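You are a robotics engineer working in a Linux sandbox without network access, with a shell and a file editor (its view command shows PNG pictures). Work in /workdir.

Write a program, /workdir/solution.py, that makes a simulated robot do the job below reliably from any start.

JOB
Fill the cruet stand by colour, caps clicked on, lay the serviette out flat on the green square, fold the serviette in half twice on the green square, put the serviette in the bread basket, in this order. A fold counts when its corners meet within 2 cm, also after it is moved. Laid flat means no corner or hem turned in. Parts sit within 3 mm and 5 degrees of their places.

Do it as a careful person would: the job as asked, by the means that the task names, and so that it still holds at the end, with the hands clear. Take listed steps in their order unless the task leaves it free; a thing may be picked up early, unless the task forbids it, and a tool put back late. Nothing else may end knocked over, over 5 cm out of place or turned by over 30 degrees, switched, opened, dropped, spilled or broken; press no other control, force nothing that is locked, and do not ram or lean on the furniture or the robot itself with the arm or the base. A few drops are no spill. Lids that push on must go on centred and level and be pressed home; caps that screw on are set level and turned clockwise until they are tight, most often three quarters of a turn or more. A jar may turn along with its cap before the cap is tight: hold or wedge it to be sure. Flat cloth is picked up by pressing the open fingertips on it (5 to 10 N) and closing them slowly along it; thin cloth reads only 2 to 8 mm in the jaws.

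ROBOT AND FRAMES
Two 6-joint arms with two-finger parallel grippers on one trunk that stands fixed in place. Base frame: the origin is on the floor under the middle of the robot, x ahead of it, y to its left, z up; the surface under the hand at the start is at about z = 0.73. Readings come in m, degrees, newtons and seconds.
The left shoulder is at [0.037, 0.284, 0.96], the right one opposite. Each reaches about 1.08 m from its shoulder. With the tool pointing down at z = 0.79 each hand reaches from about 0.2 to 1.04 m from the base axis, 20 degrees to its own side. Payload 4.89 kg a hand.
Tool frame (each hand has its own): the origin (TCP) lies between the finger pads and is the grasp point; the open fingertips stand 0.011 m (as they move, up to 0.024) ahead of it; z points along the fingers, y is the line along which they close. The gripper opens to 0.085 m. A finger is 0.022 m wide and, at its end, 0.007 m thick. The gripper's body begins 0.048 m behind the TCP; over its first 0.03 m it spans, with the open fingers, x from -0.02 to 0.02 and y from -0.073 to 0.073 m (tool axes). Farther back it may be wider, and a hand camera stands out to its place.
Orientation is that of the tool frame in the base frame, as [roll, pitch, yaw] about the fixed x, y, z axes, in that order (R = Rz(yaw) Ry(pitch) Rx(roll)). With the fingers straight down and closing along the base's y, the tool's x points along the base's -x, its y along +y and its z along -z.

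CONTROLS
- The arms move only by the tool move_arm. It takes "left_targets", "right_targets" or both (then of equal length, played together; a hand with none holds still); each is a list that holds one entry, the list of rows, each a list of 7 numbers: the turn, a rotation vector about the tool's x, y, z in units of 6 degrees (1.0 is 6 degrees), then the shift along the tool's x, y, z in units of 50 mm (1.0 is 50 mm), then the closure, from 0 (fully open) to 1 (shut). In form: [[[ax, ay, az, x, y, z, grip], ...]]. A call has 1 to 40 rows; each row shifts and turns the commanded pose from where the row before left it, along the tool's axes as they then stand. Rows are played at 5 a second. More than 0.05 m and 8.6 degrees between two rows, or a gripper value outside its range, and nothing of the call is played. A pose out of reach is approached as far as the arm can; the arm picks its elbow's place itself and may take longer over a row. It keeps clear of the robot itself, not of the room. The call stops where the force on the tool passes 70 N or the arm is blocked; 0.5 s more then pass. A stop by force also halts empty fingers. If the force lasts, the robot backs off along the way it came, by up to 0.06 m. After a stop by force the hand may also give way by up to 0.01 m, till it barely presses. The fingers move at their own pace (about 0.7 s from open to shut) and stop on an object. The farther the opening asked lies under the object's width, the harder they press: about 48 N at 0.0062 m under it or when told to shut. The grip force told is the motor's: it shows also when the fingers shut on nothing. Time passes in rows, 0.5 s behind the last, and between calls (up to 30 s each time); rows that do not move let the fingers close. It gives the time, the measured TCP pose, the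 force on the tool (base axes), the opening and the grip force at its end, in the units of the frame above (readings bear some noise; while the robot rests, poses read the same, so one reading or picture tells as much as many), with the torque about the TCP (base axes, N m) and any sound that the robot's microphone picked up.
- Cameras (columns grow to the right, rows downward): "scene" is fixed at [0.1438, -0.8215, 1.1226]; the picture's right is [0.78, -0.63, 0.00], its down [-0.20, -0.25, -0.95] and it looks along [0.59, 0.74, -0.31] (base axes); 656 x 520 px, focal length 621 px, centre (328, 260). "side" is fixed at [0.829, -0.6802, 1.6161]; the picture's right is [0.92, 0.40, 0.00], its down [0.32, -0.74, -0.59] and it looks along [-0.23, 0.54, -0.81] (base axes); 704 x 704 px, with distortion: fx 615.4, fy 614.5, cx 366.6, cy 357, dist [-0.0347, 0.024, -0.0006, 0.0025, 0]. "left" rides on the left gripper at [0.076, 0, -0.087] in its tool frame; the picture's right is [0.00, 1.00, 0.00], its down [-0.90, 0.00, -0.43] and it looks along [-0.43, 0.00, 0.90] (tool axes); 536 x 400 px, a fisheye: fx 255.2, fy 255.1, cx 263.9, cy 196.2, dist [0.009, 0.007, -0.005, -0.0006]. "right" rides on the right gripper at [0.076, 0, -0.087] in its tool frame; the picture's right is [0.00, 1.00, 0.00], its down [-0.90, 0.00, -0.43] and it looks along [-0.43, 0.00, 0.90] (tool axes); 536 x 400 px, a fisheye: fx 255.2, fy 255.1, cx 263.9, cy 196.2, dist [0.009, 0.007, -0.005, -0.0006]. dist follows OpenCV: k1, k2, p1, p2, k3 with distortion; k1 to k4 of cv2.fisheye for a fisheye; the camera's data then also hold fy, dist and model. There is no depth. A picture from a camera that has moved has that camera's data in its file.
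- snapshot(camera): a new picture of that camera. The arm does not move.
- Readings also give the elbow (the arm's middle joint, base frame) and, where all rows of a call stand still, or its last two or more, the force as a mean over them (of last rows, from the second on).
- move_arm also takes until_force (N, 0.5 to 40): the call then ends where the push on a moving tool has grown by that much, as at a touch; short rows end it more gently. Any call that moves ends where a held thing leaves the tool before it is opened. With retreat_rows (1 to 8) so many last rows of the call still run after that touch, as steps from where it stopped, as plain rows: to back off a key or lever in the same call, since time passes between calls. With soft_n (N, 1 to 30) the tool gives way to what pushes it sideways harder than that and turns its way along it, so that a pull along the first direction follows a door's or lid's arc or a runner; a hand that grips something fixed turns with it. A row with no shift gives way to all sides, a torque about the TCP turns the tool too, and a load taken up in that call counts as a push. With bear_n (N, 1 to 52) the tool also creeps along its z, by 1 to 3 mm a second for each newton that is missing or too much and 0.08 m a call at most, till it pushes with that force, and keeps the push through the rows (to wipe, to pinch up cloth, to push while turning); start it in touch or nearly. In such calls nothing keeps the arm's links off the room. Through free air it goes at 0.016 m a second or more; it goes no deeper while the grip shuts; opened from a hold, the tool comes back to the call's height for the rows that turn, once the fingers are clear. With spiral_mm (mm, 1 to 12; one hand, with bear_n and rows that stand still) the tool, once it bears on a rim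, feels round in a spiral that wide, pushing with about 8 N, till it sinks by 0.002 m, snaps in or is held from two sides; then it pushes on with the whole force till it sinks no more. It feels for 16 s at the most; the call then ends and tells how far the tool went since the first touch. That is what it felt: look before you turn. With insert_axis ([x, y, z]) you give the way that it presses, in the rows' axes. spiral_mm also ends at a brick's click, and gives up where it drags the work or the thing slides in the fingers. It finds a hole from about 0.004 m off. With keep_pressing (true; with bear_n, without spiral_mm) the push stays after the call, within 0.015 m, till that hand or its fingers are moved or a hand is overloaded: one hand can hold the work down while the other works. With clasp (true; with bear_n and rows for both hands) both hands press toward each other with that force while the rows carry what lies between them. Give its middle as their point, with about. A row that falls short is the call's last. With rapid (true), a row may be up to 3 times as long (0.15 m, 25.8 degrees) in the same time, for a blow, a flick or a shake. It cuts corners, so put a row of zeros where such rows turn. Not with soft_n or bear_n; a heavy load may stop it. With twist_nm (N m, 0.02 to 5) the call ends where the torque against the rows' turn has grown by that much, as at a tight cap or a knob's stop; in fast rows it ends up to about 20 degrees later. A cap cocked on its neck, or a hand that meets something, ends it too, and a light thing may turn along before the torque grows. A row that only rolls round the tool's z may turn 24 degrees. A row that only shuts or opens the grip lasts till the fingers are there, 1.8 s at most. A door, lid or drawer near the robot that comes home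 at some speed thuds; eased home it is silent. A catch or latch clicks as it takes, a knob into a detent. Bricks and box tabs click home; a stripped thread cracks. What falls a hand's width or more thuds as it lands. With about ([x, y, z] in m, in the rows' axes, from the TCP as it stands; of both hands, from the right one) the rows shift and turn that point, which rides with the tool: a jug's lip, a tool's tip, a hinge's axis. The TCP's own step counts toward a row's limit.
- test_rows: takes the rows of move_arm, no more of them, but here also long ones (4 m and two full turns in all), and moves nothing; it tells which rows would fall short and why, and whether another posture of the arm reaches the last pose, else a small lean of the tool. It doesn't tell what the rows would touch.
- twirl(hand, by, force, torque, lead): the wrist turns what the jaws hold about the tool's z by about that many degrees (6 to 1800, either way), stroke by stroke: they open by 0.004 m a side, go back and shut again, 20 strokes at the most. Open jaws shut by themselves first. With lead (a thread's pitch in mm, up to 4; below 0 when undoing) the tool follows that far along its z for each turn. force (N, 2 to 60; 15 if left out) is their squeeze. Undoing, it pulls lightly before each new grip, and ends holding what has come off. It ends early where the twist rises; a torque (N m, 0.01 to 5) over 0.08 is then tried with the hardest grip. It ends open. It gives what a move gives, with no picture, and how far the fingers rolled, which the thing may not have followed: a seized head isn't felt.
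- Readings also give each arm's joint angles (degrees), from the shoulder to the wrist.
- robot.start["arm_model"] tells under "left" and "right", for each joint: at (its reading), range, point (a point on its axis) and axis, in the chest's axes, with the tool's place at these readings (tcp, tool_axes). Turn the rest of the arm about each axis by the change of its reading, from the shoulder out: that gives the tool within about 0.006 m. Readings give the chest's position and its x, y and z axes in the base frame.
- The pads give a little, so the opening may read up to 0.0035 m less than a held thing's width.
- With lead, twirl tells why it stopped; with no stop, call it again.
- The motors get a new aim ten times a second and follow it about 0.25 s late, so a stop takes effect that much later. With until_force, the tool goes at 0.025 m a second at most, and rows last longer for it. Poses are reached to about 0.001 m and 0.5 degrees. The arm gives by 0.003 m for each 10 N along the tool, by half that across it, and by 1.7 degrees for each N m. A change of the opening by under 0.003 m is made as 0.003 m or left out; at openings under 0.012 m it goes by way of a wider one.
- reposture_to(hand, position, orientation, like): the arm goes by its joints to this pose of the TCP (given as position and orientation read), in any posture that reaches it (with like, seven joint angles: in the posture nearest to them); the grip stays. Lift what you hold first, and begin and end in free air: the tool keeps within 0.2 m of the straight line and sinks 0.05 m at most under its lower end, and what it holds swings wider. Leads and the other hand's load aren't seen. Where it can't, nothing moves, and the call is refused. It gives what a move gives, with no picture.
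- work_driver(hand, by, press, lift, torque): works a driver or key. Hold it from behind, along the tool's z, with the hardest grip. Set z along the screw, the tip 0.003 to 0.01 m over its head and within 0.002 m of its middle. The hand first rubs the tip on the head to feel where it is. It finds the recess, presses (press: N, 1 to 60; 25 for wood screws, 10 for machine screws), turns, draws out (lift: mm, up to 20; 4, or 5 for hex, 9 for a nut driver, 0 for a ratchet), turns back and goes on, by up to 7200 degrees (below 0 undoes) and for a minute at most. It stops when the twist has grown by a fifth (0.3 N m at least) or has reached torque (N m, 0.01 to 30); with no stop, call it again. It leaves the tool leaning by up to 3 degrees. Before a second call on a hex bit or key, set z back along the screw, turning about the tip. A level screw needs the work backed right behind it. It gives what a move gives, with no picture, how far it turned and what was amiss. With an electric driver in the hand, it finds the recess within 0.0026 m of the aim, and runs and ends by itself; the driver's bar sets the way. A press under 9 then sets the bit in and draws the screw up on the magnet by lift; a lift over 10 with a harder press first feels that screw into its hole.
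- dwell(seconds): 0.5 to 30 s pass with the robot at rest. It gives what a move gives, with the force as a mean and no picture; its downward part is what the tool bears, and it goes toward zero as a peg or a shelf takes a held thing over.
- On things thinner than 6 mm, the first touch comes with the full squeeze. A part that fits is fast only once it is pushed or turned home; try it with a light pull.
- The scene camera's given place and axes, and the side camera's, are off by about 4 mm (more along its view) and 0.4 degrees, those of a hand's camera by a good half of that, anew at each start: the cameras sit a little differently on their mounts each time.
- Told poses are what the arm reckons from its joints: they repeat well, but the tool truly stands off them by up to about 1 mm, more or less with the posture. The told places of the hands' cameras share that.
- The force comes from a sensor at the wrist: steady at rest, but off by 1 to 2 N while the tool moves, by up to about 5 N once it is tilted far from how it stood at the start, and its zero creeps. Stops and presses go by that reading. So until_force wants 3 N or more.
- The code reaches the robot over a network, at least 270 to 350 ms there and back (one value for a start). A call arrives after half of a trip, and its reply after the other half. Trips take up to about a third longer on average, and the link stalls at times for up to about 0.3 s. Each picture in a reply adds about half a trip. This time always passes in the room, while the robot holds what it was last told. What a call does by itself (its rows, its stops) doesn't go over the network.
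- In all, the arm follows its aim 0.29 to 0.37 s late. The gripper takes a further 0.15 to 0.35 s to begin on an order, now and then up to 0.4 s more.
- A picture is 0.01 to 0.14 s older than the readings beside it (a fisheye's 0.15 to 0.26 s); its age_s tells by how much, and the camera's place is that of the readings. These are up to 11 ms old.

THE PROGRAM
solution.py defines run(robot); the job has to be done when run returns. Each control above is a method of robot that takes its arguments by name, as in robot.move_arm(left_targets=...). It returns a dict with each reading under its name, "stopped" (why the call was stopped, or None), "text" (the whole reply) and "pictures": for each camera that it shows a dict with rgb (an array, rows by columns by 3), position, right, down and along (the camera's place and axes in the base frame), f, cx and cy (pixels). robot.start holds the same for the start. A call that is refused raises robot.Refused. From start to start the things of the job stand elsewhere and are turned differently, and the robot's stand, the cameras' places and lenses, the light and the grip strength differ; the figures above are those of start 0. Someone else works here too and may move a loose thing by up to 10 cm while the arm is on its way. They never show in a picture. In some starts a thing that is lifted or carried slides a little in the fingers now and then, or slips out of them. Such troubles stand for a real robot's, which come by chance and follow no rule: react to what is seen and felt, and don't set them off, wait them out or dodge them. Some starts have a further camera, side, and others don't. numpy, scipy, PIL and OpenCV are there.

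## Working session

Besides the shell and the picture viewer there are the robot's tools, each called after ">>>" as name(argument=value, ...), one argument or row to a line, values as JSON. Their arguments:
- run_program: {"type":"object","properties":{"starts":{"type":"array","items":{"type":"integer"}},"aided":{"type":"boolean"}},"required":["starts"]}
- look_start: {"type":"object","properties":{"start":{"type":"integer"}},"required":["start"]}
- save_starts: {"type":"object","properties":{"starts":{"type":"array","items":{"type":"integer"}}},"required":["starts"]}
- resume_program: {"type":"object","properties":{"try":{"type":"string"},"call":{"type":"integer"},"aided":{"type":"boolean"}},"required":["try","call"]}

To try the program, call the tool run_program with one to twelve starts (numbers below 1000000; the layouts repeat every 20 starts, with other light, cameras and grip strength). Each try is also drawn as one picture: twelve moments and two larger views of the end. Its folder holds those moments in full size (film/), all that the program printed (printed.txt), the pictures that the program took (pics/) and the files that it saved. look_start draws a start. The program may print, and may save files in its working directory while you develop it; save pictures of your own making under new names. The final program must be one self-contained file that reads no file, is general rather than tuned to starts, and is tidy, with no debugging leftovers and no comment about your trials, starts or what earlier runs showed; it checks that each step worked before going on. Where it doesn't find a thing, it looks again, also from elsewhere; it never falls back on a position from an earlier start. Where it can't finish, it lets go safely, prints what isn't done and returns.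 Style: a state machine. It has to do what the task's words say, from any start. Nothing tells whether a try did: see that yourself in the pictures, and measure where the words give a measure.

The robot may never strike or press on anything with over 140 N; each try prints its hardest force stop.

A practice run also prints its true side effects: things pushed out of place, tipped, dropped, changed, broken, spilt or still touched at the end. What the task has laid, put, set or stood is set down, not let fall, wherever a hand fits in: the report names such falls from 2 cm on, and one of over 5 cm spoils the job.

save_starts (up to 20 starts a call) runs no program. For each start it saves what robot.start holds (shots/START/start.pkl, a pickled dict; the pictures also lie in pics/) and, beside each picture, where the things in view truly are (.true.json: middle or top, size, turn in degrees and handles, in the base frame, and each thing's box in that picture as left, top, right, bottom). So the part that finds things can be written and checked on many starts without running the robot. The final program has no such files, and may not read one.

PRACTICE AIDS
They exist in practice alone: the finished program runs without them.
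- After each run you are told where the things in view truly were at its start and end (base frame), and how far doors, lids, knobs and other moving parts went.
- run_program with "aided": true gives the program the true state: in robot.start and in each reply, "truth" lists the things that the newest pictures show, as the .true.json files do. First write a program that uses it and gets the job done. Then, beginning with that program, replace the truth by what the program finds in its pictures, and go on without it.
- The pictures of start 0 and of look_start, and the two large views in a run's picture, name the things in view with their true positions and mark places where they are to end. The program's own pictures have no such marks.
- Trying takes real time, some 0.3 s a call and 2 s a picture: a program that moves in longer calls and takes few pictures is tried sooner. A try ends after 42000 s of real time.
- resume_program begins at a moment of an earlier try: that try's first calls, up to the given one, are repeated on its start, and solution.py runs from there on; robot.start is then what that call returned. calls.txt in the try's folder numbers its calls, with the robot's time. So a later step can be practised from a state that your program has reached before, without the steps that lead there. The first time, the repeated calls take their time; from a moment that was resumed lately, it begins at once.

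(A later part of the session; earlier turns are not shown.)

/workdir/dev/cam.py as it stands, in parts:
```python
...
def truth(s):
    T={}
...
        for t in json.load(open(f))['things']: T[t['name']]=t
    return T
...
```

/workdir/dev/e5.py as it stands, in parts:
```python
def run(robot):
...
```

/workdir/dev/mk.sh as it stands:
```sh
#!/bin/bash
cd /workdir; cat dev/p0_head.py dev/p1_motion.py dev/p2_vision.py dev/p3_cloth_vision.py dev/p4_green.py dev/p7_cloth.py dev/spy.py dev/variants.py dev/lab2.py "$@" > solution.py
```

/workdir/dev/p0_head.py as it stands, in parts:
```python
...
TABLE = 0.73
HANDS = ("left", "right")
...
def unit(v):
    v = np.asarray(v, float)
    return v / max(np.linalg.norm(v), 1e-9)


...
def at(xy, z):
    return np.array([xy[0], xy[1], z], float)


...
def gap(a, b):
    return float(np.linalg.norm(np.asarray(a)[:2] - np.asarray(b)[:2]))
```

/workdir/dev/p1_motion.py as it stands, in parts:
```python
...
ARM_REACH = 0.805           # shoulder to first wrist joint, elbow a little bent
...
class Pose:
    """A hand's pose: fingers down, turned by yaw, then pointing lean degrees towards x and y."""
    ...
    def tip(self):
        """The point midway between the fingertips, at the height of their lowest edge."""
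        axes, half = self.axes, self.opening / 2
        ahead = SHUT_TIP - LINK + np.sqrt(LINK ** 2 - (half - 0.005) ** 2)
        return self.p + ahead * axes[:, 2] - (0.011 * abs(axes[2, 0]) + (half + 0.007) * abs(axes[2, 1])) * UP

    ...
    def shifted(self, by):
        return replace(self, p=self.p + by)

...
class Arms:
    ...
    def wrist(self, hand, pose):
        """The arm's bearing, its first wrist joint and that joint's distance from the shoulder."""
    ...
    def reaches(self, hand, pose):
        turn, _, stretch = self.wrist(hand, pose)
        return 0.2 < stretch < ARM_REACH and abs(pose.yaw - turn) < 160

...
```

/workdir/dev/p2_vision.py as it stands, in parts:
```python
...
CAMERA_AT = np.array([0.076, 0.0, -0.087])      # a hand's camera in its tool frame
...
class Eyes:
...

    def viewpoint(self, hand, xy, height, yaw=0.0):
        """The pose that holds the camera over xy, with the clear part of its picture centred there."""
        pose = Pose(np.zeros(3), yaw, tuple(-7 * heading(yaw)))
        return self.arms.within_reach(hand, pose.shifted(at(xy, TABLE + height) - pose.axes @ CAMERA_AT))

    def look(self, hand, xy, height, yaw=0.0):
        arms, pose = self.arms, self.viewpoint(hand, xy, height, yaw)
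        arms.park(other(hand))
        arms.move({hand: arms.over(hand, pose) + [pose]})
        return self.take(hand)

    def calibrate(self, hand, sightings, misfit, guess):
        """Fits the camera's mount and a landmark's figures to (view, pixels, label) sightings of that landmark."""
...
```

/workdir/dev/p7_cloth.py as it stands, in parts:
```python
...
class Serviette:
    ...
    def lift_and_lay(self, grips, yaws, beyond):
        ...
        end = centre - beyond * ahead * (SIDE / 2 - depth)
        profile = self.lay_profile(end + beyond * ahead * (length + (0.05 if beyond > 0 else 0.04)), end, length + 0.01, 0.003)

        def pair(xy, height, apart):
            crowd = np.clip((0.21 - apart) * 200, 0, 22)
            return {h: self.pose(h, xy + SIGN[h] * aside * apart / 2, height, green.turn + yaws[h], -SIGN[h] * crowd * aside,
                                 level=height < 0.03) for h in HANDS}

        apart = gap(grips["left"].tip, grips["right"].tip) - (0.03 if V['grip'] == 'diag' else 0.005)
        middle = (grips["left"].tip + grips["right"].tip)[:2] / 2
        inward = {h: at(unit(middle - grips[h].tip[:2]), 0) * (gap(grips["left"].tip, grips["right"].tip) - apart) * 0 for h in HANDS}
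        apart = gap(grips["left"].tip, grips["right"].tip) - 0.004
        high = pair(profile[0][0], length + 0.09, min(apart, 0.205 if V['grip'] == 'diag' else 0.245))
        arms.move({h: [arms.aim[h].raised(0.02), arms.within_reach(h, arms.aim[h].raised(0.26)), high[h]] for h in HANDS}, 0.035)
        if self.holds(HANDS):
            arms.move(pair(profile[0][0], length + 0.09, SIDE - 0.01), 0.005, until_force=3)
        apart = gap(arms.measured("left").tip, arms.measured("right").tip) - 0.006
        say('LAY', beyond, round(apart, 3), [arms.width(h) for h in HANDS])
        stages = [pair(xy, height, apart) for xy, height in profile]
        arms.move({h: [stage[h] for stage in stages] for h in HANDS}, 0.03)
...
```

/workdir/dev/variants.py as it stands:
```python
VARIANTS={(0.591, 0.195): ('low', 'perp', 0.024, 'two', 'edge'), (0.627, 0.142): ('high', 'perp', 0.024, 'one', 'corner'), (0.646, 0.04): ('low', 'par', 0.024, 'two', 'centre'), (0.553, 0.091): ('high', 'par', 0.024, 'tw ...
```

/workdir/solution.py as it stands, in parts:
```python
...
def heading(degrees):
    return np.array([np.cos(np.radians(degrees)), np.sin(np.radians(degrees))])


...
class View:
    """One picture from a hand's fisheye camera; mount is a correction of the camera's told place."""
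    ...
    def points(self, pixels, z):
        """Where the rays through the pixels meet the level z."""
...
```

```bash
cd /workdir; cat dev/fake.py dev/cam.py dev/data.py dev/chk.sh dev/e2.py dev/looks.py dev/show.py
```

```text
"""Kinematic stand-in for catching coding errors before a real try."""
import sys; sys.path.insert(0,'/workdir/dev'); sys.path.insert(0,'/workdir')
from cam import *
from scipy.spatial.transform import Rotation as Rot
class Fake:
    class Refused(Exception): pass
    def __init__(s,k):
        s.start=start(k); s.start['truth']=list(truth(k).values()); s.rep=dict(s.start); s.k=k
        s.T={h:(np.array(s.start[h+'_position']),Rot.from_euler('xyz',s.start[h+'_orientation'],degrees=True).as_matrix()) for h in('left','right')}
    def move_arm(s,**k):
        s.rep=dict(s.rep,stopped=None,text='')
        for h in('left','right'):
            if h+'_targets' in k:
                rows=k[h+'_targets'][0]; assert 1<=len(rows)<=40; p,R=s.T[h]
                for r in rows:
                    assert np.linalg.norm(r[:3])*6<=8.6*(3 if k.get("rapid") else 1) and np.linalg.norm(r[3:6])<=(3 if k.get("rapid") else 1) and 0<=r[6]<=1,r
                    p=p+R@np.array(r[3:6])*0.05; R=R@Rot.from_rotvec(np.array(r[:3])*6,degrees=True).as_matrix()
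                s.T[h]=(p,R); s.rep[h+'_position']=p.round(4).tolist(); s.rep[h+'_orientation']=Rot.from_matrix(R).as_euler('xyz',degrees=True).tolist(); s.rep[h+'_grip_width']=max(0.085*(1-r[6]),0.0016)
        return s.rep
    def snapshot(s,camera): return dict(s.rep,pictures={camera:s.start['pictures'][camera]},text='')
    def test_rows(s,**k): return dict(s.rep,text='')
import numpy as np, cv2, json, glob, pickle
def project(p,P):
    P=np.asarray(P,float); d=P-np.asarray(p['position'])
    x=d@np.asarray(p['right']); y=d@np.asarray(p['down']); z=d@np.asarray(p['along'])
    fx=p['f']; fy=p.get('fy',fx); m=p.get('model')
    if m=='fisheye':
        k=p['dist']; r=np.hypot(x,y); th=np.arctan2(r,z); t2=th*th
        s=th*(1+t2*(k[0]+t2*(k[1]+t2*(k[2]+t2*k[3]))))/np.maximum(r,1e-12)
        u,v=x*s,y*s
    else:
        u,v=x/z,y/z
        if m=='radial':
            k1,k2,p1,p2,k3=p['dist']; r2=u*u+v*v; g=1+r2*(k1+r2*(k2+r2*k3))
            u,v=u*g+2*p1*u*v+p2*(r2+2*u*u), v*g+p1*(r2+2*v*v)+2*p2*u*v
    return np.stack([fx*u+p['cx'],fy*v+p['cy']],-1)
def ortho(p,c,half,res,z):
    n=int(2*half/res); a=(np.arange(n)-(n-1)/2)*res
    X,Y=np.meshgrid(c[0]+a,c[1]+a,indexing='ij')
    uv=project(p,np.stack([X,Y,np.full_like(X,z)],-1)).astype(np.float32)
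    return cv2.remap(p['rgb'],uv[...,0],uv[...,1],cv2.INTER_CUBIC)
def truth(s):
    T={}
    for f in glob.glob(f'/workdir/shots/{s}/pics/*.true.json'):
        for t in json.load(open(f))['things']: T[t['name']]=t
    return T
def start(s): return pickle.load(open(f'/workdir/shots/{s}/start.pkl','rb'))
def grid(ims,cols):
    h=max(i.shape[0] for i in ims); w=max(i.shape[1] for i in ims)
    ims=[cv2.copyMakeBorder(i,0,h-i.shape[0],0,w-i.shape[1],0) for i in ims]
    while len(ims)%cols: ims.append(np.zeros_like(ims[0]))
    return np.vstack([np.hstack(ims[i:i+cols]) for i in range(0,len(ims),cols)])
def loadpic(f):
    p=json.load(open(f[:-4]+'.json')); p['rgb']=cv2.imread(f)[:,:,::-1].copy(); return p
import sys,glob,ast,re,os; sys.path.insert(0,'/workdir/dev')
from cam import *
def looks004():
    for s in range(12):
        fs=sorted(glob.glob(f'/workdir/runs/004_start{s}/pics/*_left.png'))[1:]
        ls=[l for l in open(f'/workdir/runs/004_start{s}/printed.txt') if l.startswith('LOOK')]
        for f,l in zip(fs,ls): yield f'{s}{l.split()[1]}',loadpic(f),np.array(ast.literal_eval(l[l.index('[['):]))
#!/bin/bash
mkdir -p /tmp/w; cd /tmp/w; python3 -c "
import sys; sys.path.insert(0,'/workdir/dev')
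from fake import *
import solution
if '$2'!='real': solution.Cloth=lambda p,c: type('C',(),dict(area=0,pts=np.random.rand(500,2)*0.2+[0.5,0.1],im=np.zeros((400,400,3)),o=np.zeros(2)))
solution.run(Fake(${1:-9}))" | tail -${3:-3}
HOLE={'oil':-0.093,'vinegar':-0.027,'salt':0.036,'pepper':0.096}
def cruets(b,names):
    T=dict(b.truth); st=T['cruet stand']; a=np.radians(st['yaw']); u=np.array([np.cos(a),np.sin(a)]); sc=np.array(st['centre'][:2])
    yaw=(st['yaw']+180)%360-180
    b.go(right=([sc[0]-0.03,sc[1]+0.05,0.98],leaned(0,[-15,0]))); b.snap('right')
    b.go(right=([sc[0]-0.05,sc[1],0.90],down(yaw))); b.snap('right')
    b.go(right=[([sc[0]-0.05,sc[1],0.90],down(0)),(None,down(-yaw))]); b.snap('right')
    b.go(right=(None,down(0)))
    for n in names:
        tall=n in('oil','vinegar'); c=T[n+' cruet']['centre']; w=0.04 if tall else 0.034; z=0.796 if tall else 0.780
        h=sc+u*HOLE[n]
        b.go(right=([c[0],c[1],0.875],down(yaw),clo(w+0.016))); b.snap('right')
        b.go(right=([c[0],c[1],z],),step=0.025)
        b.go(right=(None,None,1.0))
        b.go(right=[([c[0],c[1],z+0.11],),([*h,z+0.11],),([*h,z+0.05],)]); b.snap('right')
        b.go(right=([*h,z+0.028],),step=0.02)
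        r=b.go(right=([*h,z-0.004],),step=0.004,until_force=5)
        if b.pose('right')[0][2]>z+0.015:
            r=b.go(right=(None,),nmin=3,bear_n=10,spiral_mm=4); print(r['text'])
        b.go(right=(None,None,clo(w+0.014)))
        b.go(right=([*h,0.89],)); b.snap('right'); print(b.truth[n+' cruet'],b.truth['cruet stand'],h)
    for n in names:
        tall=n in('oil','vinegar'); c=b.truth[n+' cap']['centre']; w=0.026 if tall else 0.032; z=0.7585
        t=b.truth[n+' cruet']; h=t['centre'][:2]; top=t['foot_top_z'][1]
        b.go(right=[([c[0],c[1],0.89],down(yaw),clo(w+0.016)),([c[0],c[1],0.82],)]); b.snap('right')
        b.go(right=([c[0],c[1],z],),step=0.025)
        b.go(right=(None,None,1.0))
        zz=top+z-0.73
        b.go(right=[([c[0],c[1],0.90],),([*h,0.90],),([*h,zz+0.02],)]); b.snap('right')
        b.go(right=([*h,zz+0.004],),step=0.02)
        r=b.go(right=([*h,zz-0.016],),step=0.002,until_force=6)
        r=b.go(right=(None,),nmin=8,bear_n=30); print(r['text']); print(r.keys())
        b.snap('right'); print(b.truth[n+' cap'],b.truth[n+' cruet'])
        b.go(right=(None,None,clo(w+0.014)))
        b.go(right=([*h,top+0.045],)); b.go(right=(None,None,1.0))
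        b.go(right=([*h,top+0.028],),step=0.003,until_force=6)
        r=b.go(right=(None,),nmin=8,bear_n=50); print(r['text'])
        b.go(right=([*h,0.90],None,clo(0.05))); b.snap('right'); print(b.truth[n+' cap'],b.truth[n+' cruet'])
    b.snap('scene')

def at_tip(pt,R,h=0.0):
    """TCP so that the shut fingertips' lowest edge is h over the point"""
    return np.array([pt[0],pt[1],TABLE+h+0.011*abs(R[2,0])])-0.024*R[:,2]
def pinch2(b,L,Rr,RL,RR,w=0.028,z0=0.06):
    b.go(left=[(at_tip(L,RL,z0+0.04),RL,clo(w)),(at_tip(L,RL,z0),),(at_tip(L,RL,0.006),)],right=[(at_tip(Rr,RR,z0+0.04),RR,clo(w)),(at_tip(Rr,RR,z0),),(at_tip(Rr,RR,0.006),)])
    b.go(left=[(None,)]*4+[(None,None,clo(w*(1-k/5))) for k in range(1,6)],right=[(None,)]*4+[(None,None,clo(w*(1-k/5))) for k in range(1,6)],bear_n=7)
def cloth(b,variant):
    S=b.truth['serviette']; G=np.array(b.truth['green square']['top'][:2]); C=np.array(S['own_corners'])[:,:2]; cen=np.array(S['centre'][:2])
    un=lambda v:v/np.linalg.norm(v)
    L=C[3]+0.015*un(cen-C[3]); Rr=C[2]+0.008*un(cen-C[2]); e=un(L-Rr); a=np.degrees(np.arctan2(e[1],e[0]))-90
    pinch2(b,L,Rr,leaned(a-90,-15*e),leaned(a+90,15*e))
    d=np.linalg.norm(L-Rr)
    for rnd in range(2):
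        pl,_=b.pose('left'); pr,_=b.pose('right')
        RL=leaned(-90,[0,-20]); RR=leaned(90,[0,20])
        x0=G[0]+0.1; y0=G[1]-0.02
        RL=leaned(-90,[20,-15]); RR=leaned(90,[20,20])
        b.go(left=[(pl+[0,0,0.10],),([x0,y0+d/2,1.12],RL)],right=[(pr+[0,0,0.10],),([x0,y0-d/2,1.12],RR)])
        b.snap('left'); b.snap('scene')
        r=b.go(left=([x0,y0+0.17,1.12],),right=([x0,y0-0.17,1.12],),step=0.005,until_force=3)
        b.snap('scene'); print(b.truth['serviette'])
        pl,_=b.pose('left'); pr,_=b.pose('right'); d=pl[1]-pr[1]-0.004
        path=[(x0+0.06,1.06),(x0+0.03,1.0),(x0-0.10,0.86),(G[0]-0.10,0.78),(G[0]-0.14,0.762)]
        b.go(left=[([x,y0+d/2,z],) for x,z in path],right=[([x,y0-d/2,z],) for x,z in path],step=0.03)
        b.snap('scene')
        b.go(left=(None,None,clo(0.03)),right=(None,None,clo(0.03)))
        pl,_=b.pose('left'); pr,_=b.pose('right')
        b.go(left=[(pl+[0,0,0.05],),([G[0],G[1],1.0],leaned(0,[-15,0]))],right=[(pr+[0,0,0.05],),([G[0]-0.1,G[1]-0.35,0.95],)])
        b.snap('left'); print(b.truth['serviette'])
        if rnd==1 or not variant: break
        C=np.array(b.truth['serviette']['own_corners'])[:,:2]; cen=C.mean(0); F=C[np.argsort(-C[:,0])[:2]]; F=F[np.argsort(-F[:,1])]
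        L=F[0]+0.027*un(cen-F[0]); Rr=F[1]+0.027*un(cen-F[1]); d=np.linalg.norm(L-Rr)-0.03
        pinch2(b,L,Rr,leaned(-90,[0,0]),leaned(90,[0,25]))
def run(robot):
    b=Bot(robot); k=robot.start['left_position']
    if abs(k[0]-0.5907)<1e-3: cruets(b,['salt','vinegar'])
    elif abs(k[0]-0.5516)<1e-3: cruets(b,['pepper','oil'])
    else: cloth(b,abs(k[0]-0.5601)<1e-3)
import sys; sys.path.insert(0,'/workdir/dev')
from cam import *
run=sys.argv[1]; sc=float(sys.argv[2]); pat=sys.argv[3]; ss=sys.argv[4:]; rows=[]
for s in ss:
    ims=[cv2.resize(cv2.imread(f),None,fx=sc,fy=sc,interpolation=cv2.INTER_AREA) for f in sorted(glob.glob(f'runs/{run}_start{s}/look_{pat}.png'))]
    if ims: cv2.putText(ims[0],s,(5,22),0,0.8,(255,255,0),2); rows.append(grid(ims,len(ims)))
cv2.imwrite('/tmp/a.png',grid(rows,1))
import sys; sys.path.insert(0,'/workdir/dev')
from cam import *
import os
cols=int(sys.argv[1]); sc=float(sys.argv[2]); ims=[]
for f in sys.argv[3:]:
    im=cv2.imread(f); im=cv2.resize(im,None,fx=sc,fy=sc,interpolation=cv2.INTER_AREA if sc<1 else cv2.INTER_CUBIC)
    cv2.putText(im,'/'.join(f.split('/')[1:]).replace('pics/','').replace('start','s')[:-4],(5,18),0,0.55,(0,255,255),2); ims.append(im)
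cv2.imwrite('/tmp/a.png',grid(ims,cols))
```

```bash
cd /workdir; ls shots/0 shots/0/pics; cat shots/0/pics/*side*.true.json | head -c 5000; ls runs/004_start0 runs/004_start0/pics
```

```text
shots/0:
pics
start.pkl

shots/0/pics:
000_left.json
000_left.png
000_left.true.json
000_right.json
000_right.png
000_right.true.json
000_scene.json
000_scene.png
000_scene.true.json
000_side.json
000_side.png
000_side.true.json
{"time_s": 0.0, "things": [{"name": "cruet stand", "centre": [0.687, -0.315, 0.742], "size": [0.256, 0.068, 0.024], "yaw": -85.0, "tilt": 0, "foot_top_z": [0.73, 0.754], "box": [328, 409, 422, 576]}, {"name": "oil cruet", "centre": [0.572, -0.446, 0.78], "size": [0.04, 0.04, 0.1], "yaw": 171.0, "tilt": 0, "foot_top_z": [0.73, 0.83], "box": [251, 505, 285, 550]}, {"name": "vinegar cruet", "centre": [0.581, -0.212, 0.78], "size": [0.04, 0.04, 0.1], "yaw": -50.0, "tilt": 0, "foot_top_z": [0.73, 0.83], "box": [328, 377, 355, 424]}, {"name": "salt cruet", "centre": [0.6, -0.296, 0.757], "size": [0.034, 0.034, 0.055], "yaw": -78.0, "tilt": 0, "foot_top_z": [0.73, 0.785], "box": [319, 437, 342, 469]}, {"name": "pepper cruet", "centre": [0.602, -0.362, 0.757], "size": [0.034, 0.034, 0.055], "yaw": -83.0, "tilt": 0, "foot_top_z": [0.73, 0.785], "box": [301, 473, 326, 506]}, {"name": "oil cap", "centre": [0.52, -0.246, 0.739], "size": [0.026, 0.026, 0.018], "yaw": -112.0, "tilt": 0, "foot_top_z": [0.73, 0.748], "box": [292, 406, 309, 424]}, {"name": "vinegar cap", "centre": [0.54, -0.332, 0.739], "size": [0.026, 0.026, 0.018], "yaw": -131.0, "tilt": 0, "foot_top_z": [0.73, 0.748], "box": [278, 454, 295, 472]}, {"name": "salt cap", "centre": [0.514, -0.39, 0.739], "size": [0.032, 0.032, 0.018], "yaw": 83.0, "tilt": 0, "foot_top_z": [0.73, 0.748], "box": [243, 476, 266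, 500]}, {"name": "pepper cap", "centre": [0.551, -0.1, 0.739], "size": [0.032, 0.032, 0.018], "yaw": 47.0, "tilt": 0, "foot_top_z": [0.73, 0.748], "box": [344, 347, 362, 365]}, {"name": "serviette", "centre": [0.697, 0.045, 0.748], "corners": [[0.803, 0.01, 0.746], [0.682, 0.138, 0.755], [0.615, 0.086, 0.734], [0.724, -0.096, 0.732]], "top_z": 0.787, "own_corners": [[0.68, 0.114, 0.731], [0.627, 0.055, 0.731], [0.745, -0.075, 0.731], [0.783, 0.071, 0.731]], "lies_open": 0.28, "box": [423, 273, 509, 388]}, {"name": "green square", "top": [0.7, 0.35, 0.73], "size": [0.38, 0.38], "yaw": -90.0}, {"name": "basket", "top": [0.853, -0.32, 0.734], "size": [0.202, 0.192], "yaw": -90.0}]}runs/004_start0:
calls.txt
film
film.png
look_01_heap.png
look_02_r0.png
look_03_r1.png
look_04_r2.png
look_05_r3.png
pics
printed.txt
solution.py

runs/004_start0/pics:
000_left.json
000_left.png
000_right.json
000_right.png
000_scene.json
000_scene.png
000_side.json
000_side.png
002_left.json
002_left.png
012_left.json
012_left.png
020_scene.json
020_scene.png
025_left.json
025_left.png
035_left.json
035_left.png
045_left.json
045_left.png
```

```bash
cd /workdir; cat > dev/fake2.py <<'EOF'
"""Kinematic stand-in with a flat painted world, for catching coding errors."""
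import sys; sys.path.insert(0,'/workdir/dev'); sys.path.insert(0,'/workdir')
from fake import *
import solution as S
class Fake2(Fake):
    def __init__(s,k):
        super().__init__(k); s.tr=truth(k); s.G=np.array(s.tr['green square']['top'][:2]); s.cloth=(s.G+[0,-0.25],20,(0.29,0.29)); s.pinches=0
    def move_arm(s,**k):
        r=super().move_arm(**k)
        if k.get('bear_n',0)>=7:
            s.pinches+=1
            s.cloth=[s.cloth,(s.G+[0,-0.01],2,(0.29,0.29)),(s.G+[0,-0.01],2,(0.29,0.29)),(s.G+[0,-0.08],0,(0.29,0.145)),(s.G+[0,-0.08],0,(0.29,0.145)),(s.G+[-0.04,-0.08],0,(0.145,0.145)),(s.G+[-0.04,-0.08],0,(0.145,0.145)),(np.array(s.tr['basket']['top'][:2]),0,(0.145,0.145))][min(s.pinches,7)]
        return r
    def snapshot(s,camera):
        p=dict(s.start['pictures'][camera]); P,R=s.T[camera]
        p['position']=(P+R@np.array([0.076,0,-0.087])).tolist(); p['right']=(R@[0,1,0]).tolist(); p['down']=(R@[-0.9,0,-0.43]).tolist(); p['along']=(R@[-0.43,0,0.9]).tolist()
        v=S.View(p); uv=np.moveaxis(np.indices((400,536)),0,-1)[...,::-1].astype(float); xy=v.points(uv,0.73)
        wood=np.array([170,134,97.]); im=np.tile(wood,(400,536,1))
        col=lambda a,b,v:wood*np.exp([v-a,v,v+b])
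        im[np.abs(xy-s.G).max(-1)<0.19]=col(0.53,0.15,0)
        c,t,sz=s.cloth; q=(xy-c)@np.array([S.heading(t),S.heading(t+90)]).T+np.array(sz)/2; m=((q>0)&(q<sz)).all(-1)
        im[m]=col(0.1,-0.5,0.3); w=(np.abs((q-0.023+0.0195)%0.039-0.0195)<0.004).any(-1); im[m&w]=col(0.2,0.15,0.4)
        p['rgb']=np.clip(cv2.GaussianBlur(im,(0,0),0.8),0,255).astype(np.uint8)
        return dict(s.rep,pictures={camera:p},text='')
if __name__=='__main__':
    import os; os.makedirs('/tmp/w',exist_ok=True); os.chdir('/tmp/w')
    S.run(Fake2(int(sys.argv[1])))
EOF
dev/mk.sh dev/e5.py; mkdir -p /tmp/w; cd /tmp/w; for k in 0 1 2 3; do python3 /workdir/dev/fake2.py $k; done; grep -v '^#' log.txt
```

```text
{'grip': 'diag', 'close': 'bear', 'endlean': 30, 'inset': 0.028}
flat True 1 0.28 t 1
{'grip': 'perp', 'close': 'bear', 'endlean': 0, 'inset': 0.028}
flat True 1 0.31 t 1
{'grip': 'diag', 'close': 'plain', 'endlean': 20, 'inset': 0.028}
{'grip': 'perp', 'close': 'plain', 'endlean': 30, 'inset': 0.028}
flat True 1 0.37 t 1
{'grip': 'perp', 'close': 'plain', 'endlean': 30, 'inset': 0.028}
GREEN [0.59999935 0.30002576] -0.031006792333071163 [0.38029029 0.38029029] [-0.0005 -0.0008 -0.0004  0.0005 -0.0002 -0.0001]
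LOOK 1 s0 A0.0844 4 4 [([0.514, -0.135], np.float64(0.95), -0.001, [0.023, 0.023]), ([0.786, -0.037], np.float64(0.95), -0.001, [0.033, 0.023]), ([0.687, 0.237], np.float64(0.95), -0.001, [0.033, 0.033]), ([0.414, 0.136], np.float64(0.95), -0.001, [0.023, 0.033])]
TRUE 0.37 0.792 [[0.553, 0.028, 0.731], [0.49, -0.031, 0.731], [0.534, -0.181, 0.731], [0.688, -0.049, 0.731]] sides [0.155, 0.086, 0.156, 0.203] diags 0.21 0.199
P left 0.0016 0.0
P right 0.0016 0.0
LAY 1 0.274 [0.0016, 0.0016]
LOOK 2 s1 A0.0847 4 4 [([0.46, 0.141], np.float64(0.94), 0.0, [0.023, 0.023]), ([0.749, 0.15], np.float64(0.94), 0.0, [0.033, 0.023]), ([0.741, 0.441], np.float64(0.93), 0.0, [0.033, 0.033]), ([0.45, 0.431], np.float64(0.94), -0.001, [0.023, 0.033])]
TRUE 0.37 0.792 [[0.553, 0.028, 0.731], [0.49, -0.031, 0.731], [0.534, -0.181, 0.731], [0.688, -0.049, 0.731]] sides [0.155, 0.086, 0.156, 0.203] diags 0.21 0.199
flat True 1 0.37 t 1Traceback (most recent call last):
  File "/workdir/dev/fake2.py", line 27, in <module>
    S.run(Fake2(int(sys.argv[1])))
    ~~~~~^^^^^^^^^^^^^^^^^^^^^^^^^
  File "/workdir/solution.py", line 890, in run
    if S.spread(): flat=True; break
       ~~~~~~~~^^
  File "/workdir/solution.py", line 755, in spread
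    cloth = self.look()
  File "/workdir/solution.py", line 873, in look
    cl=super().look(*a,**k); s.report(cl); return cl
  File "/workdir/solution.py", line 566, in look
    raise Stuck("the serviette is not to be seen")
solution.Stuck: the serviette is not to be seen
```

```bash
cd /workdir; sed -i "s/s.pinches=0$/s.pinches=0; [t.update(lies_open=1.0) for t in s.start['truth'] if t['name']=='serviette']/" dev/fake2.py; cd /tmp/w; for k in 0 1 3 4 5 6 7 8 9 10 11 2; do python3 /workdir/dev/fake2.py $k 2>&1 | tail -2; done; cut -c1-200 log.txt
```

```text
flat True 1 1.0 t 1
spread of corners 0.2 t 2
flat True 1 1.0 t 1
spread of corners 0.19 t 2
flat True 1 1.0 t 1
spread of corners 0.21 t 2
flat True 1 1.0 t 1
spread of corners 0.194 t 2
    raise Stuck("the serviette is not to be seen")
solution.Stuck: the serviette is not to be seen
flat True 1 1.0 t 1
spread of corners 0.206 t 2
    raise Stuck("the serviette is not to be seen")
solution.Stuck: the serviette is not to be seen
flat True 1 1.0 t 1
spread of corners 0.202 t 2
flat True 1 1.0 t 2
spread of corners 0.21 t 2
    raise Stuck("the serviette is not to be seen")
solution.Stuck: the serviette is not to be seen
flat True 1 1.0 t 1
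spread of corners 0.198 t 2
    raise Stuck("the serviette is not to be seen")
solution.Stuck: the serviette is not to be seen
{'grip': 'diag', 'close': 'plain', 'endlean': 20, 'inset': 0.028}
#1 t0 c0.0 mv   R[0.48, -0.38, 1.06] F[0.0, 0.0, 0.0] w0.04 
#2 t0 c0.0 mv   L[0.6848, 0.25, 1.0744] F[0.0, 0.0, 0.0] w0.085 
#3 t0 c0.0 snapshot {'camera': 'left'}  
#4 t0 c0.0 mv   L[0.7538, 0.124, 1.0744] F[0.0, 0.0, 0.0] w0.085 
#5 t0 c0.0 snapshot {'camera': 'left'}  
#6 t0 c0.0 mv   L[0.7, 0.2148, 1.0744] F[0.0, 0.0, 0.0] w0.085 
#7 t0 c0.0 snapshot {'camera': 'left'}  
#8 t0 c0.0 mv   L[0.7648, 0.15, 0.9644] F[0.0, 0.0, 0.0] w0.085 
#9 t0 c0.0 snapshot {'camera': 'left'}  
#10 t0 c0.0 mv   L[0.7, 0.0852, 1.0744] F[0.0, 0.0, 0.0] w0.085 
#11 t0 c0.0 snapshot {'camera': 'left'}  
GREEN [0.70002566 0.14997662] 0.02491086223148558 [0.38026154 0.38026154] [-0.0005 -0.0003 -0.0005  0.0003 -0.0003 -0.0001]
#12 t1 c0.0 mv   L[0.7621, -0.1477, 1.0864] F[0.0, 0.0, 0.0] w0.085 
#13 t1 c0.0 snapshot {'camera': 'left'}  
#14 t1 c0.0 mv   L[0.8001, -0.0977, 1.1167] F[0.0, 0.0, 0.0] w0.085 
#15 t1 c0.0 snapshot {'camera': 'left'}  
#16 t1 c0.0 mv   L[0.8265, -0.0881, 1.1505] F[0.0, 0.0, 0.0] w0.085 
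#17 t1 c0.0 snapshot {'camera': 'left'}  
#18 t1 c0.0 mv   L[0.7645, 0.1501, 1.1647] F[0.0, 0.0, 0.0] w0.085 
#19 t1 c0.0 snapshot {'camera': 'left'}  
#20 t1 c0.0 mv   L[0.7593, -0.0403, 1.1729] F[0.0, 0.0, 0.0] w0.085 
#21 t1 c0.0 snapshot {'camera': 'left'}  
#22 t1 c0.0 mv   L[0.7902, -0.0968, 1.212] F[0.0, 0.0, 0.0] w0.085 
#23 t1 c0.0 snapshot {'camera': 'left'}  
#24 t1 c0.0 mv   L[0.7606, -0.4446, 1.2517] F[0.0, 0.0, 0.0] w0.085 
#25 t1 c0.0 snapshot {'camera': 'left'}  
#26 t1 c0.0 mv   L[0.7644, 0.45, 1.2241] F[0.0, 0.0, 0.0] w0.085 
#27 t1 c0.0 snapshot {'camera': 'left'}  
```

```bash
cd /workdir; python3 - <<'EOF'
p='dev/p2_vision.py'; s=open(p).read()
old=s[s.index("    def viewpoint("):s.index("    def look(")]
new='''    def viewpoint(self, hand, xy, height, yaw=0.0):
        """The pose whose picture has xy amid its clear part, from as straight above as the arm reaches."""
        way = unit(xy - self.arms.base[hand][:2])
        for slant in range(0, 41, 2):
            pose = Pose(np.zeros(3), yaw, tuple(slant * way - 7 * heading(yaw)))
            back, up = height * heading(90 - slant)
            pose = pose.shifted(at(xy - back * way, TABLE + up) - pose.axes @ CAMERA_AT)
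            if self.arms.wrist(hand, pose)[2] < ARM_REACH:
                break
        return pose

'''
open(p,'w').write(s.replace(old,new))
p='dev/p7_cloth.py'; s=open(p).read()
s=s.replace('''        apart = gap(grips["left"].tip, grips["right"].tip) - (0.03 if V['grip'] == 'diag' else 0.005)
        middle = (grips["left"].tip + grips["right"].tip)[:2] / 2
        inward = {h: at(unit(middle - grips[h].tip[:2]), 0) * (gap(grips["left"].tip, grips["right"].tip) - apart) * 0 for h in HANDS}
''','')
open(p,'w').write(s)
EOF
dev/mk.sh dev/e5.py; cd /tmp/w; for k in 0 1 2 3 4 5 6 7 8 9 10 11; do python3 /workdir/dev/fake2.py $k 2>&1 | tail -1; done; cut -c1-200 log.txt | tail -60
```

```text
spread of corners 0.2 t 2
spread of corners 0.19 t 2
spread of corners 0.182 t 2
spread of corners 0.21 t 2
spread of corners 0.194 t 2
spread of corners 0.189 t 2
spread of corners 0.206 t 1
spread of corners 0.186 t 1
spread of corners 0.202 t 1
spread of corners 0.21 t 1
spread of corners 0.23 t 1
spread of corners 0.198 t 1
#36 t1 c0.0 mv   L[0.7099, 0.3701, 1.0744] F[0.0, 0.0, 0.0] w0.085 
#37 t1 c0.0 snapshot {'camera': 'left'}  
LOOK 2 s1 A0.0846 4 4 [([0.51, 0.09], np.float64(0.95), 0.0, [0.023, 0.023]), ([0.799, 0.1], np.float64(0.94), -0.001, [0.033, 0.023]), ([0.791, 0.391], np.float64(0.93), 0.0, [0.033, 0.033]), ([0.5, 
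TRUE 1.0 0.783 [[0.621, 0.008, 0.731], [0.556, -0.048, 0.731], [0.635, -0.19, 0.731], [0.741, -0.042, 0.731]] sides [0.13, 0.086, 0.162, 0.182] diags 0.198 0.185
flat True 1 1.0 t 1
#38 t1 c0.0 mv   L[0.7752, 0.2447, 0.782] F[0.0, 0.0, 0.0] w0.04 R[0.5252, 0.2361, 0.782] F[0.0, 0.0, 0.0] w0.04 
#39 t1 c0.0 mv   L[0.7752, 0.2447, 0.755] F[0.0, 0.0, 0.0] w0.04 R[0.5252, 0.2361, 0.755] F[0.0, 0.0, 0.0] w0.04 
#40 t1 c0.0 mv   L[0.7752, 0.2447, 0.755] F[0.0, 0.0, 0.0] w0.04 
#41 t1 c0.0 mv {'bear_n': 7}  L[0.7752, 0.2447, 0.755] F[0.0, 0.0, 0.0] w0.04 
#42 t1 c0.0 mv   L[0.7752, 0.2447, 0.7568] F[0.0, 0.0, 0.0] w0.0016 
P left 0.0016 0.0
#43 t1 c0.0 mv   R[0.5252, 0.2361, 0.755] F[0.0, 0.0, 0.0] w0.04 
#44 t1 c0.0 mv {'bear_n': 7}  R[0.5252, 0.2361, 0.755] F[0.0, 0.0, 0.0] w0.04 
#45 t1 c0.0 mv   R[0.5252, 0.2361, 0.7568] F[0.0, 0.0, 0.0] w0.0016 
P right 0.0016 0.0
#46 t1 c0.0 mv   L[0.7751, 0.097, 0.7627] F[0.0, 0.0, 0.0] w0.0016 R[0.525, 0.0969, 0.7627] F[0.0, 0.0, 0.0] w0.0016 
FOLD [0.0016, 0.0016]
#47 t1 c0.0 mv   L[0.7751, 0.097, 0.7661] F[0.0, 0.0, 0.0] w0.020000000000000007 R[0.525, 0.0969, 0.7661] F[0.0, 0.0, 0.0] w0.020000000000000007 
#48 t1 c0.0 mv   L[0.7751, 0.077, 0.8161] F[0.0, 0.0, 0.0] w0.020000000000000007 R[0.525, 0.0769, 0.8161] F[0.0, 0.0, 0.0] w0.020000000000000007 
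#49 t1 c0.0 mv   R[0.4801, -0.3801, 1.06] F[0.0, 0.0, 0.0] w0.04 
#50 t1 c0.0 mv   L[0.7149, 0.1601, 0.9943] F[0.0, 0.0, 0.0] w0.085 
#51 t1 c0.0 snapshot {'camera': 'left'}  
LOOK 3 half A0.0425 2 1 [([0.505, 0.099], np.float64(0.93), 0.0, [0.024, 0.023]), ([0.795, 0.097], np.float64(0.95), 0.0, [0.033, 0.023])]
TRUE 1.0 0.783 [[0.621, 0.008, 0.731], [0.556, -0.048, 0.731], [0.635, -0.19, 0.731], [0.741, -0.042, 0.731]] sides [0.13, 0.086, 0.162, 0.182] diags 0.198 0.185
#52 t1 c0.0 mv   L[0.65, 0.2306, 0.7843] F[0.0, 0.0, 0.0] w0.04 R[0.65, 0.1096, 0.7843] F[0.0, 0.0, 0.0] w0.04 
#53 t1 c0.0 mv   L[0.65, 0.2306, 0.7573] F[0.0, 0.0, 0.0] w0.04 R[0.65, 0.1096, 0.7573] F[0.0, 0.0, 0.0] w0.04 
#54 t1 c0.0 mv   L[0.65, 0.2306, 0.7573] F[0.0, 0.0, 0.0] w0.04 
#55 t1 c0.0 mv {'bear_n': 7}  L[0.65, 0.2306, 0.7573] F[0.0, 0.0, 0.0] w0.04 
#56 t1 c0.0 mv   L[0.65, 0.2312, 0.759] F[0.0, 0.0, 0.0] w0.0016 
P left 0.0016 0.0
#57 t1 c0.0 mv   R[0.65, 0.1096, 0.7573] F[0.0, 0.0, 0.0] w0.04 
#58 t1 c0.0 mv {'bear_n': 7}  R[0.65, 0.1096, 0.7573] F[0.0, 0.0, 0.0] w0.04 
#59 t1 c0.0 mv   R[0.65, 0.109, 0.759] F[0.0, 0.0, 0.0] w0.0016 
P right 0.0016 0.0
#60 t1 c0.0 mv   L[0.542, 0.231, 0.7649] F[0.0, 0.0, 0.0] w0.0016 R[0.542, 0.1091, 0.7649] F[0.0, 0.0, 0.0] w0.0016 
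FOLD [0.0016, 0.0016]
#61 t1 c0.0 mv   L[0.542, 0.231, 0.7683] F[0.0, 0.0, 0.0] w0.020000000000000007 R[0.542, 0.1091, 0.7683] F[0.0, 0.0, 0.0] w0.020000000000000007 
#62 t1 c0.0 mv   L[0.522, 0.231, 0.8183] F[0.0, 0.0, 0.0] w0.020000000000000007 R[0.522, 0.1091, 0.8183] F[0.0, 0.0, 0.0] w0.020000000000000007 
#63 t1 c0.0 mv   R[0.4801, -0.3801, 1.06] F[0.0, 0.0, 0.0] w0.04 
#64 t1 c0.0 mv   L[0.6749, 0.1701, 0.9544] F[0.0, 0.0, 0.0] w0.085 
#65 t1 c0.0 snapshot {'camera': 'left'}  
LOOK 4 quarter A0.0212 1 0 [([0.538, 0.098], np.float64(0.95), 0.0, [0.023, 0.023])]
TRUE 1.0 0.783 [[0.621, 0.008, 0.731], [0.556, -0.048, 0.731], [0.635, -0.19, 0.731], [0.741, -0.042, 0.731]] sides [0.13, 0.086, 0.162, 0.182] diags 0.198 0.185
#66 t1 c0.0 mv   L[0.4801, 0.6199, 1.06] F[0.0, 0.0, 0.0] w0.04 
#67 t1 c0.0 mv   R[0.5655, 0.1705, 0.782] F[0.0, 0.0, 0.0] w0.04 
#68 t1 c0.0 mv   R[0.5655, 0.1705, 0.755] F[0.0, 0.0, 0.0] w0.04 
#69 t1 c0.0 mv   R[0.5655, 0.1705, 0.755] F[0.0, 0.0, 0.0] w0.04 
#70 t1 c0.0 mv {'bear_n': 7}  R[0.5655, 0.1705, 0.755] F[0.0, 0.0, 0.0] w0.04 
#71 t1 c0.0 mv   R[0.5655, 0.1705, 0.7568] F[0.0, 0.0, 0.0] w0.0016 
P right 0.0016 0.0
#72 t1 c0.0 mv   R[0.803, -0.3475, 1.0148] F[0.0, 0.0, 0.0] w0.0016 
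CARRY 0.0016
#73 t1 c0.0 mv   R[0.803, -0.4495, 0.7638] F[0.0, 0.0, 0.0] w0.0016 
#74 t1 c0.0 mv   R[0.803, -0.4495, 0.7635] F[0.0, 0.0, 0.0] w0.02500000000000001 
#75 t1 c0.0 mv   R[0.803, -0.4495, 0.8435] F[0.0, 0.0, 0.0] w0.02500000000000001 
#76 t1 c0.0 mv   R[0.8678, -0.42, 0.9344] F[0.0, 0.0, 0.0] w0.085 
#77 t1 c0.0 snapshot {'camera': 'right'}  
LOOK 5 basket A0.0212 1 0 [([0.731, -0.492], np.float64(0.94), 0.0, [0.023, 0.023])]
TRUE 1.0 0.783 [[0.621, 0.008, 0.731], [0.556, -0.048, 0.731], [0.635, -0.19, 0.731], [0.741, -0.042, 0.731]] sides [0.13, 0.086, 0.162, 0.182] diags 0.198 0.185
spread of corners 0.198 t 1
```

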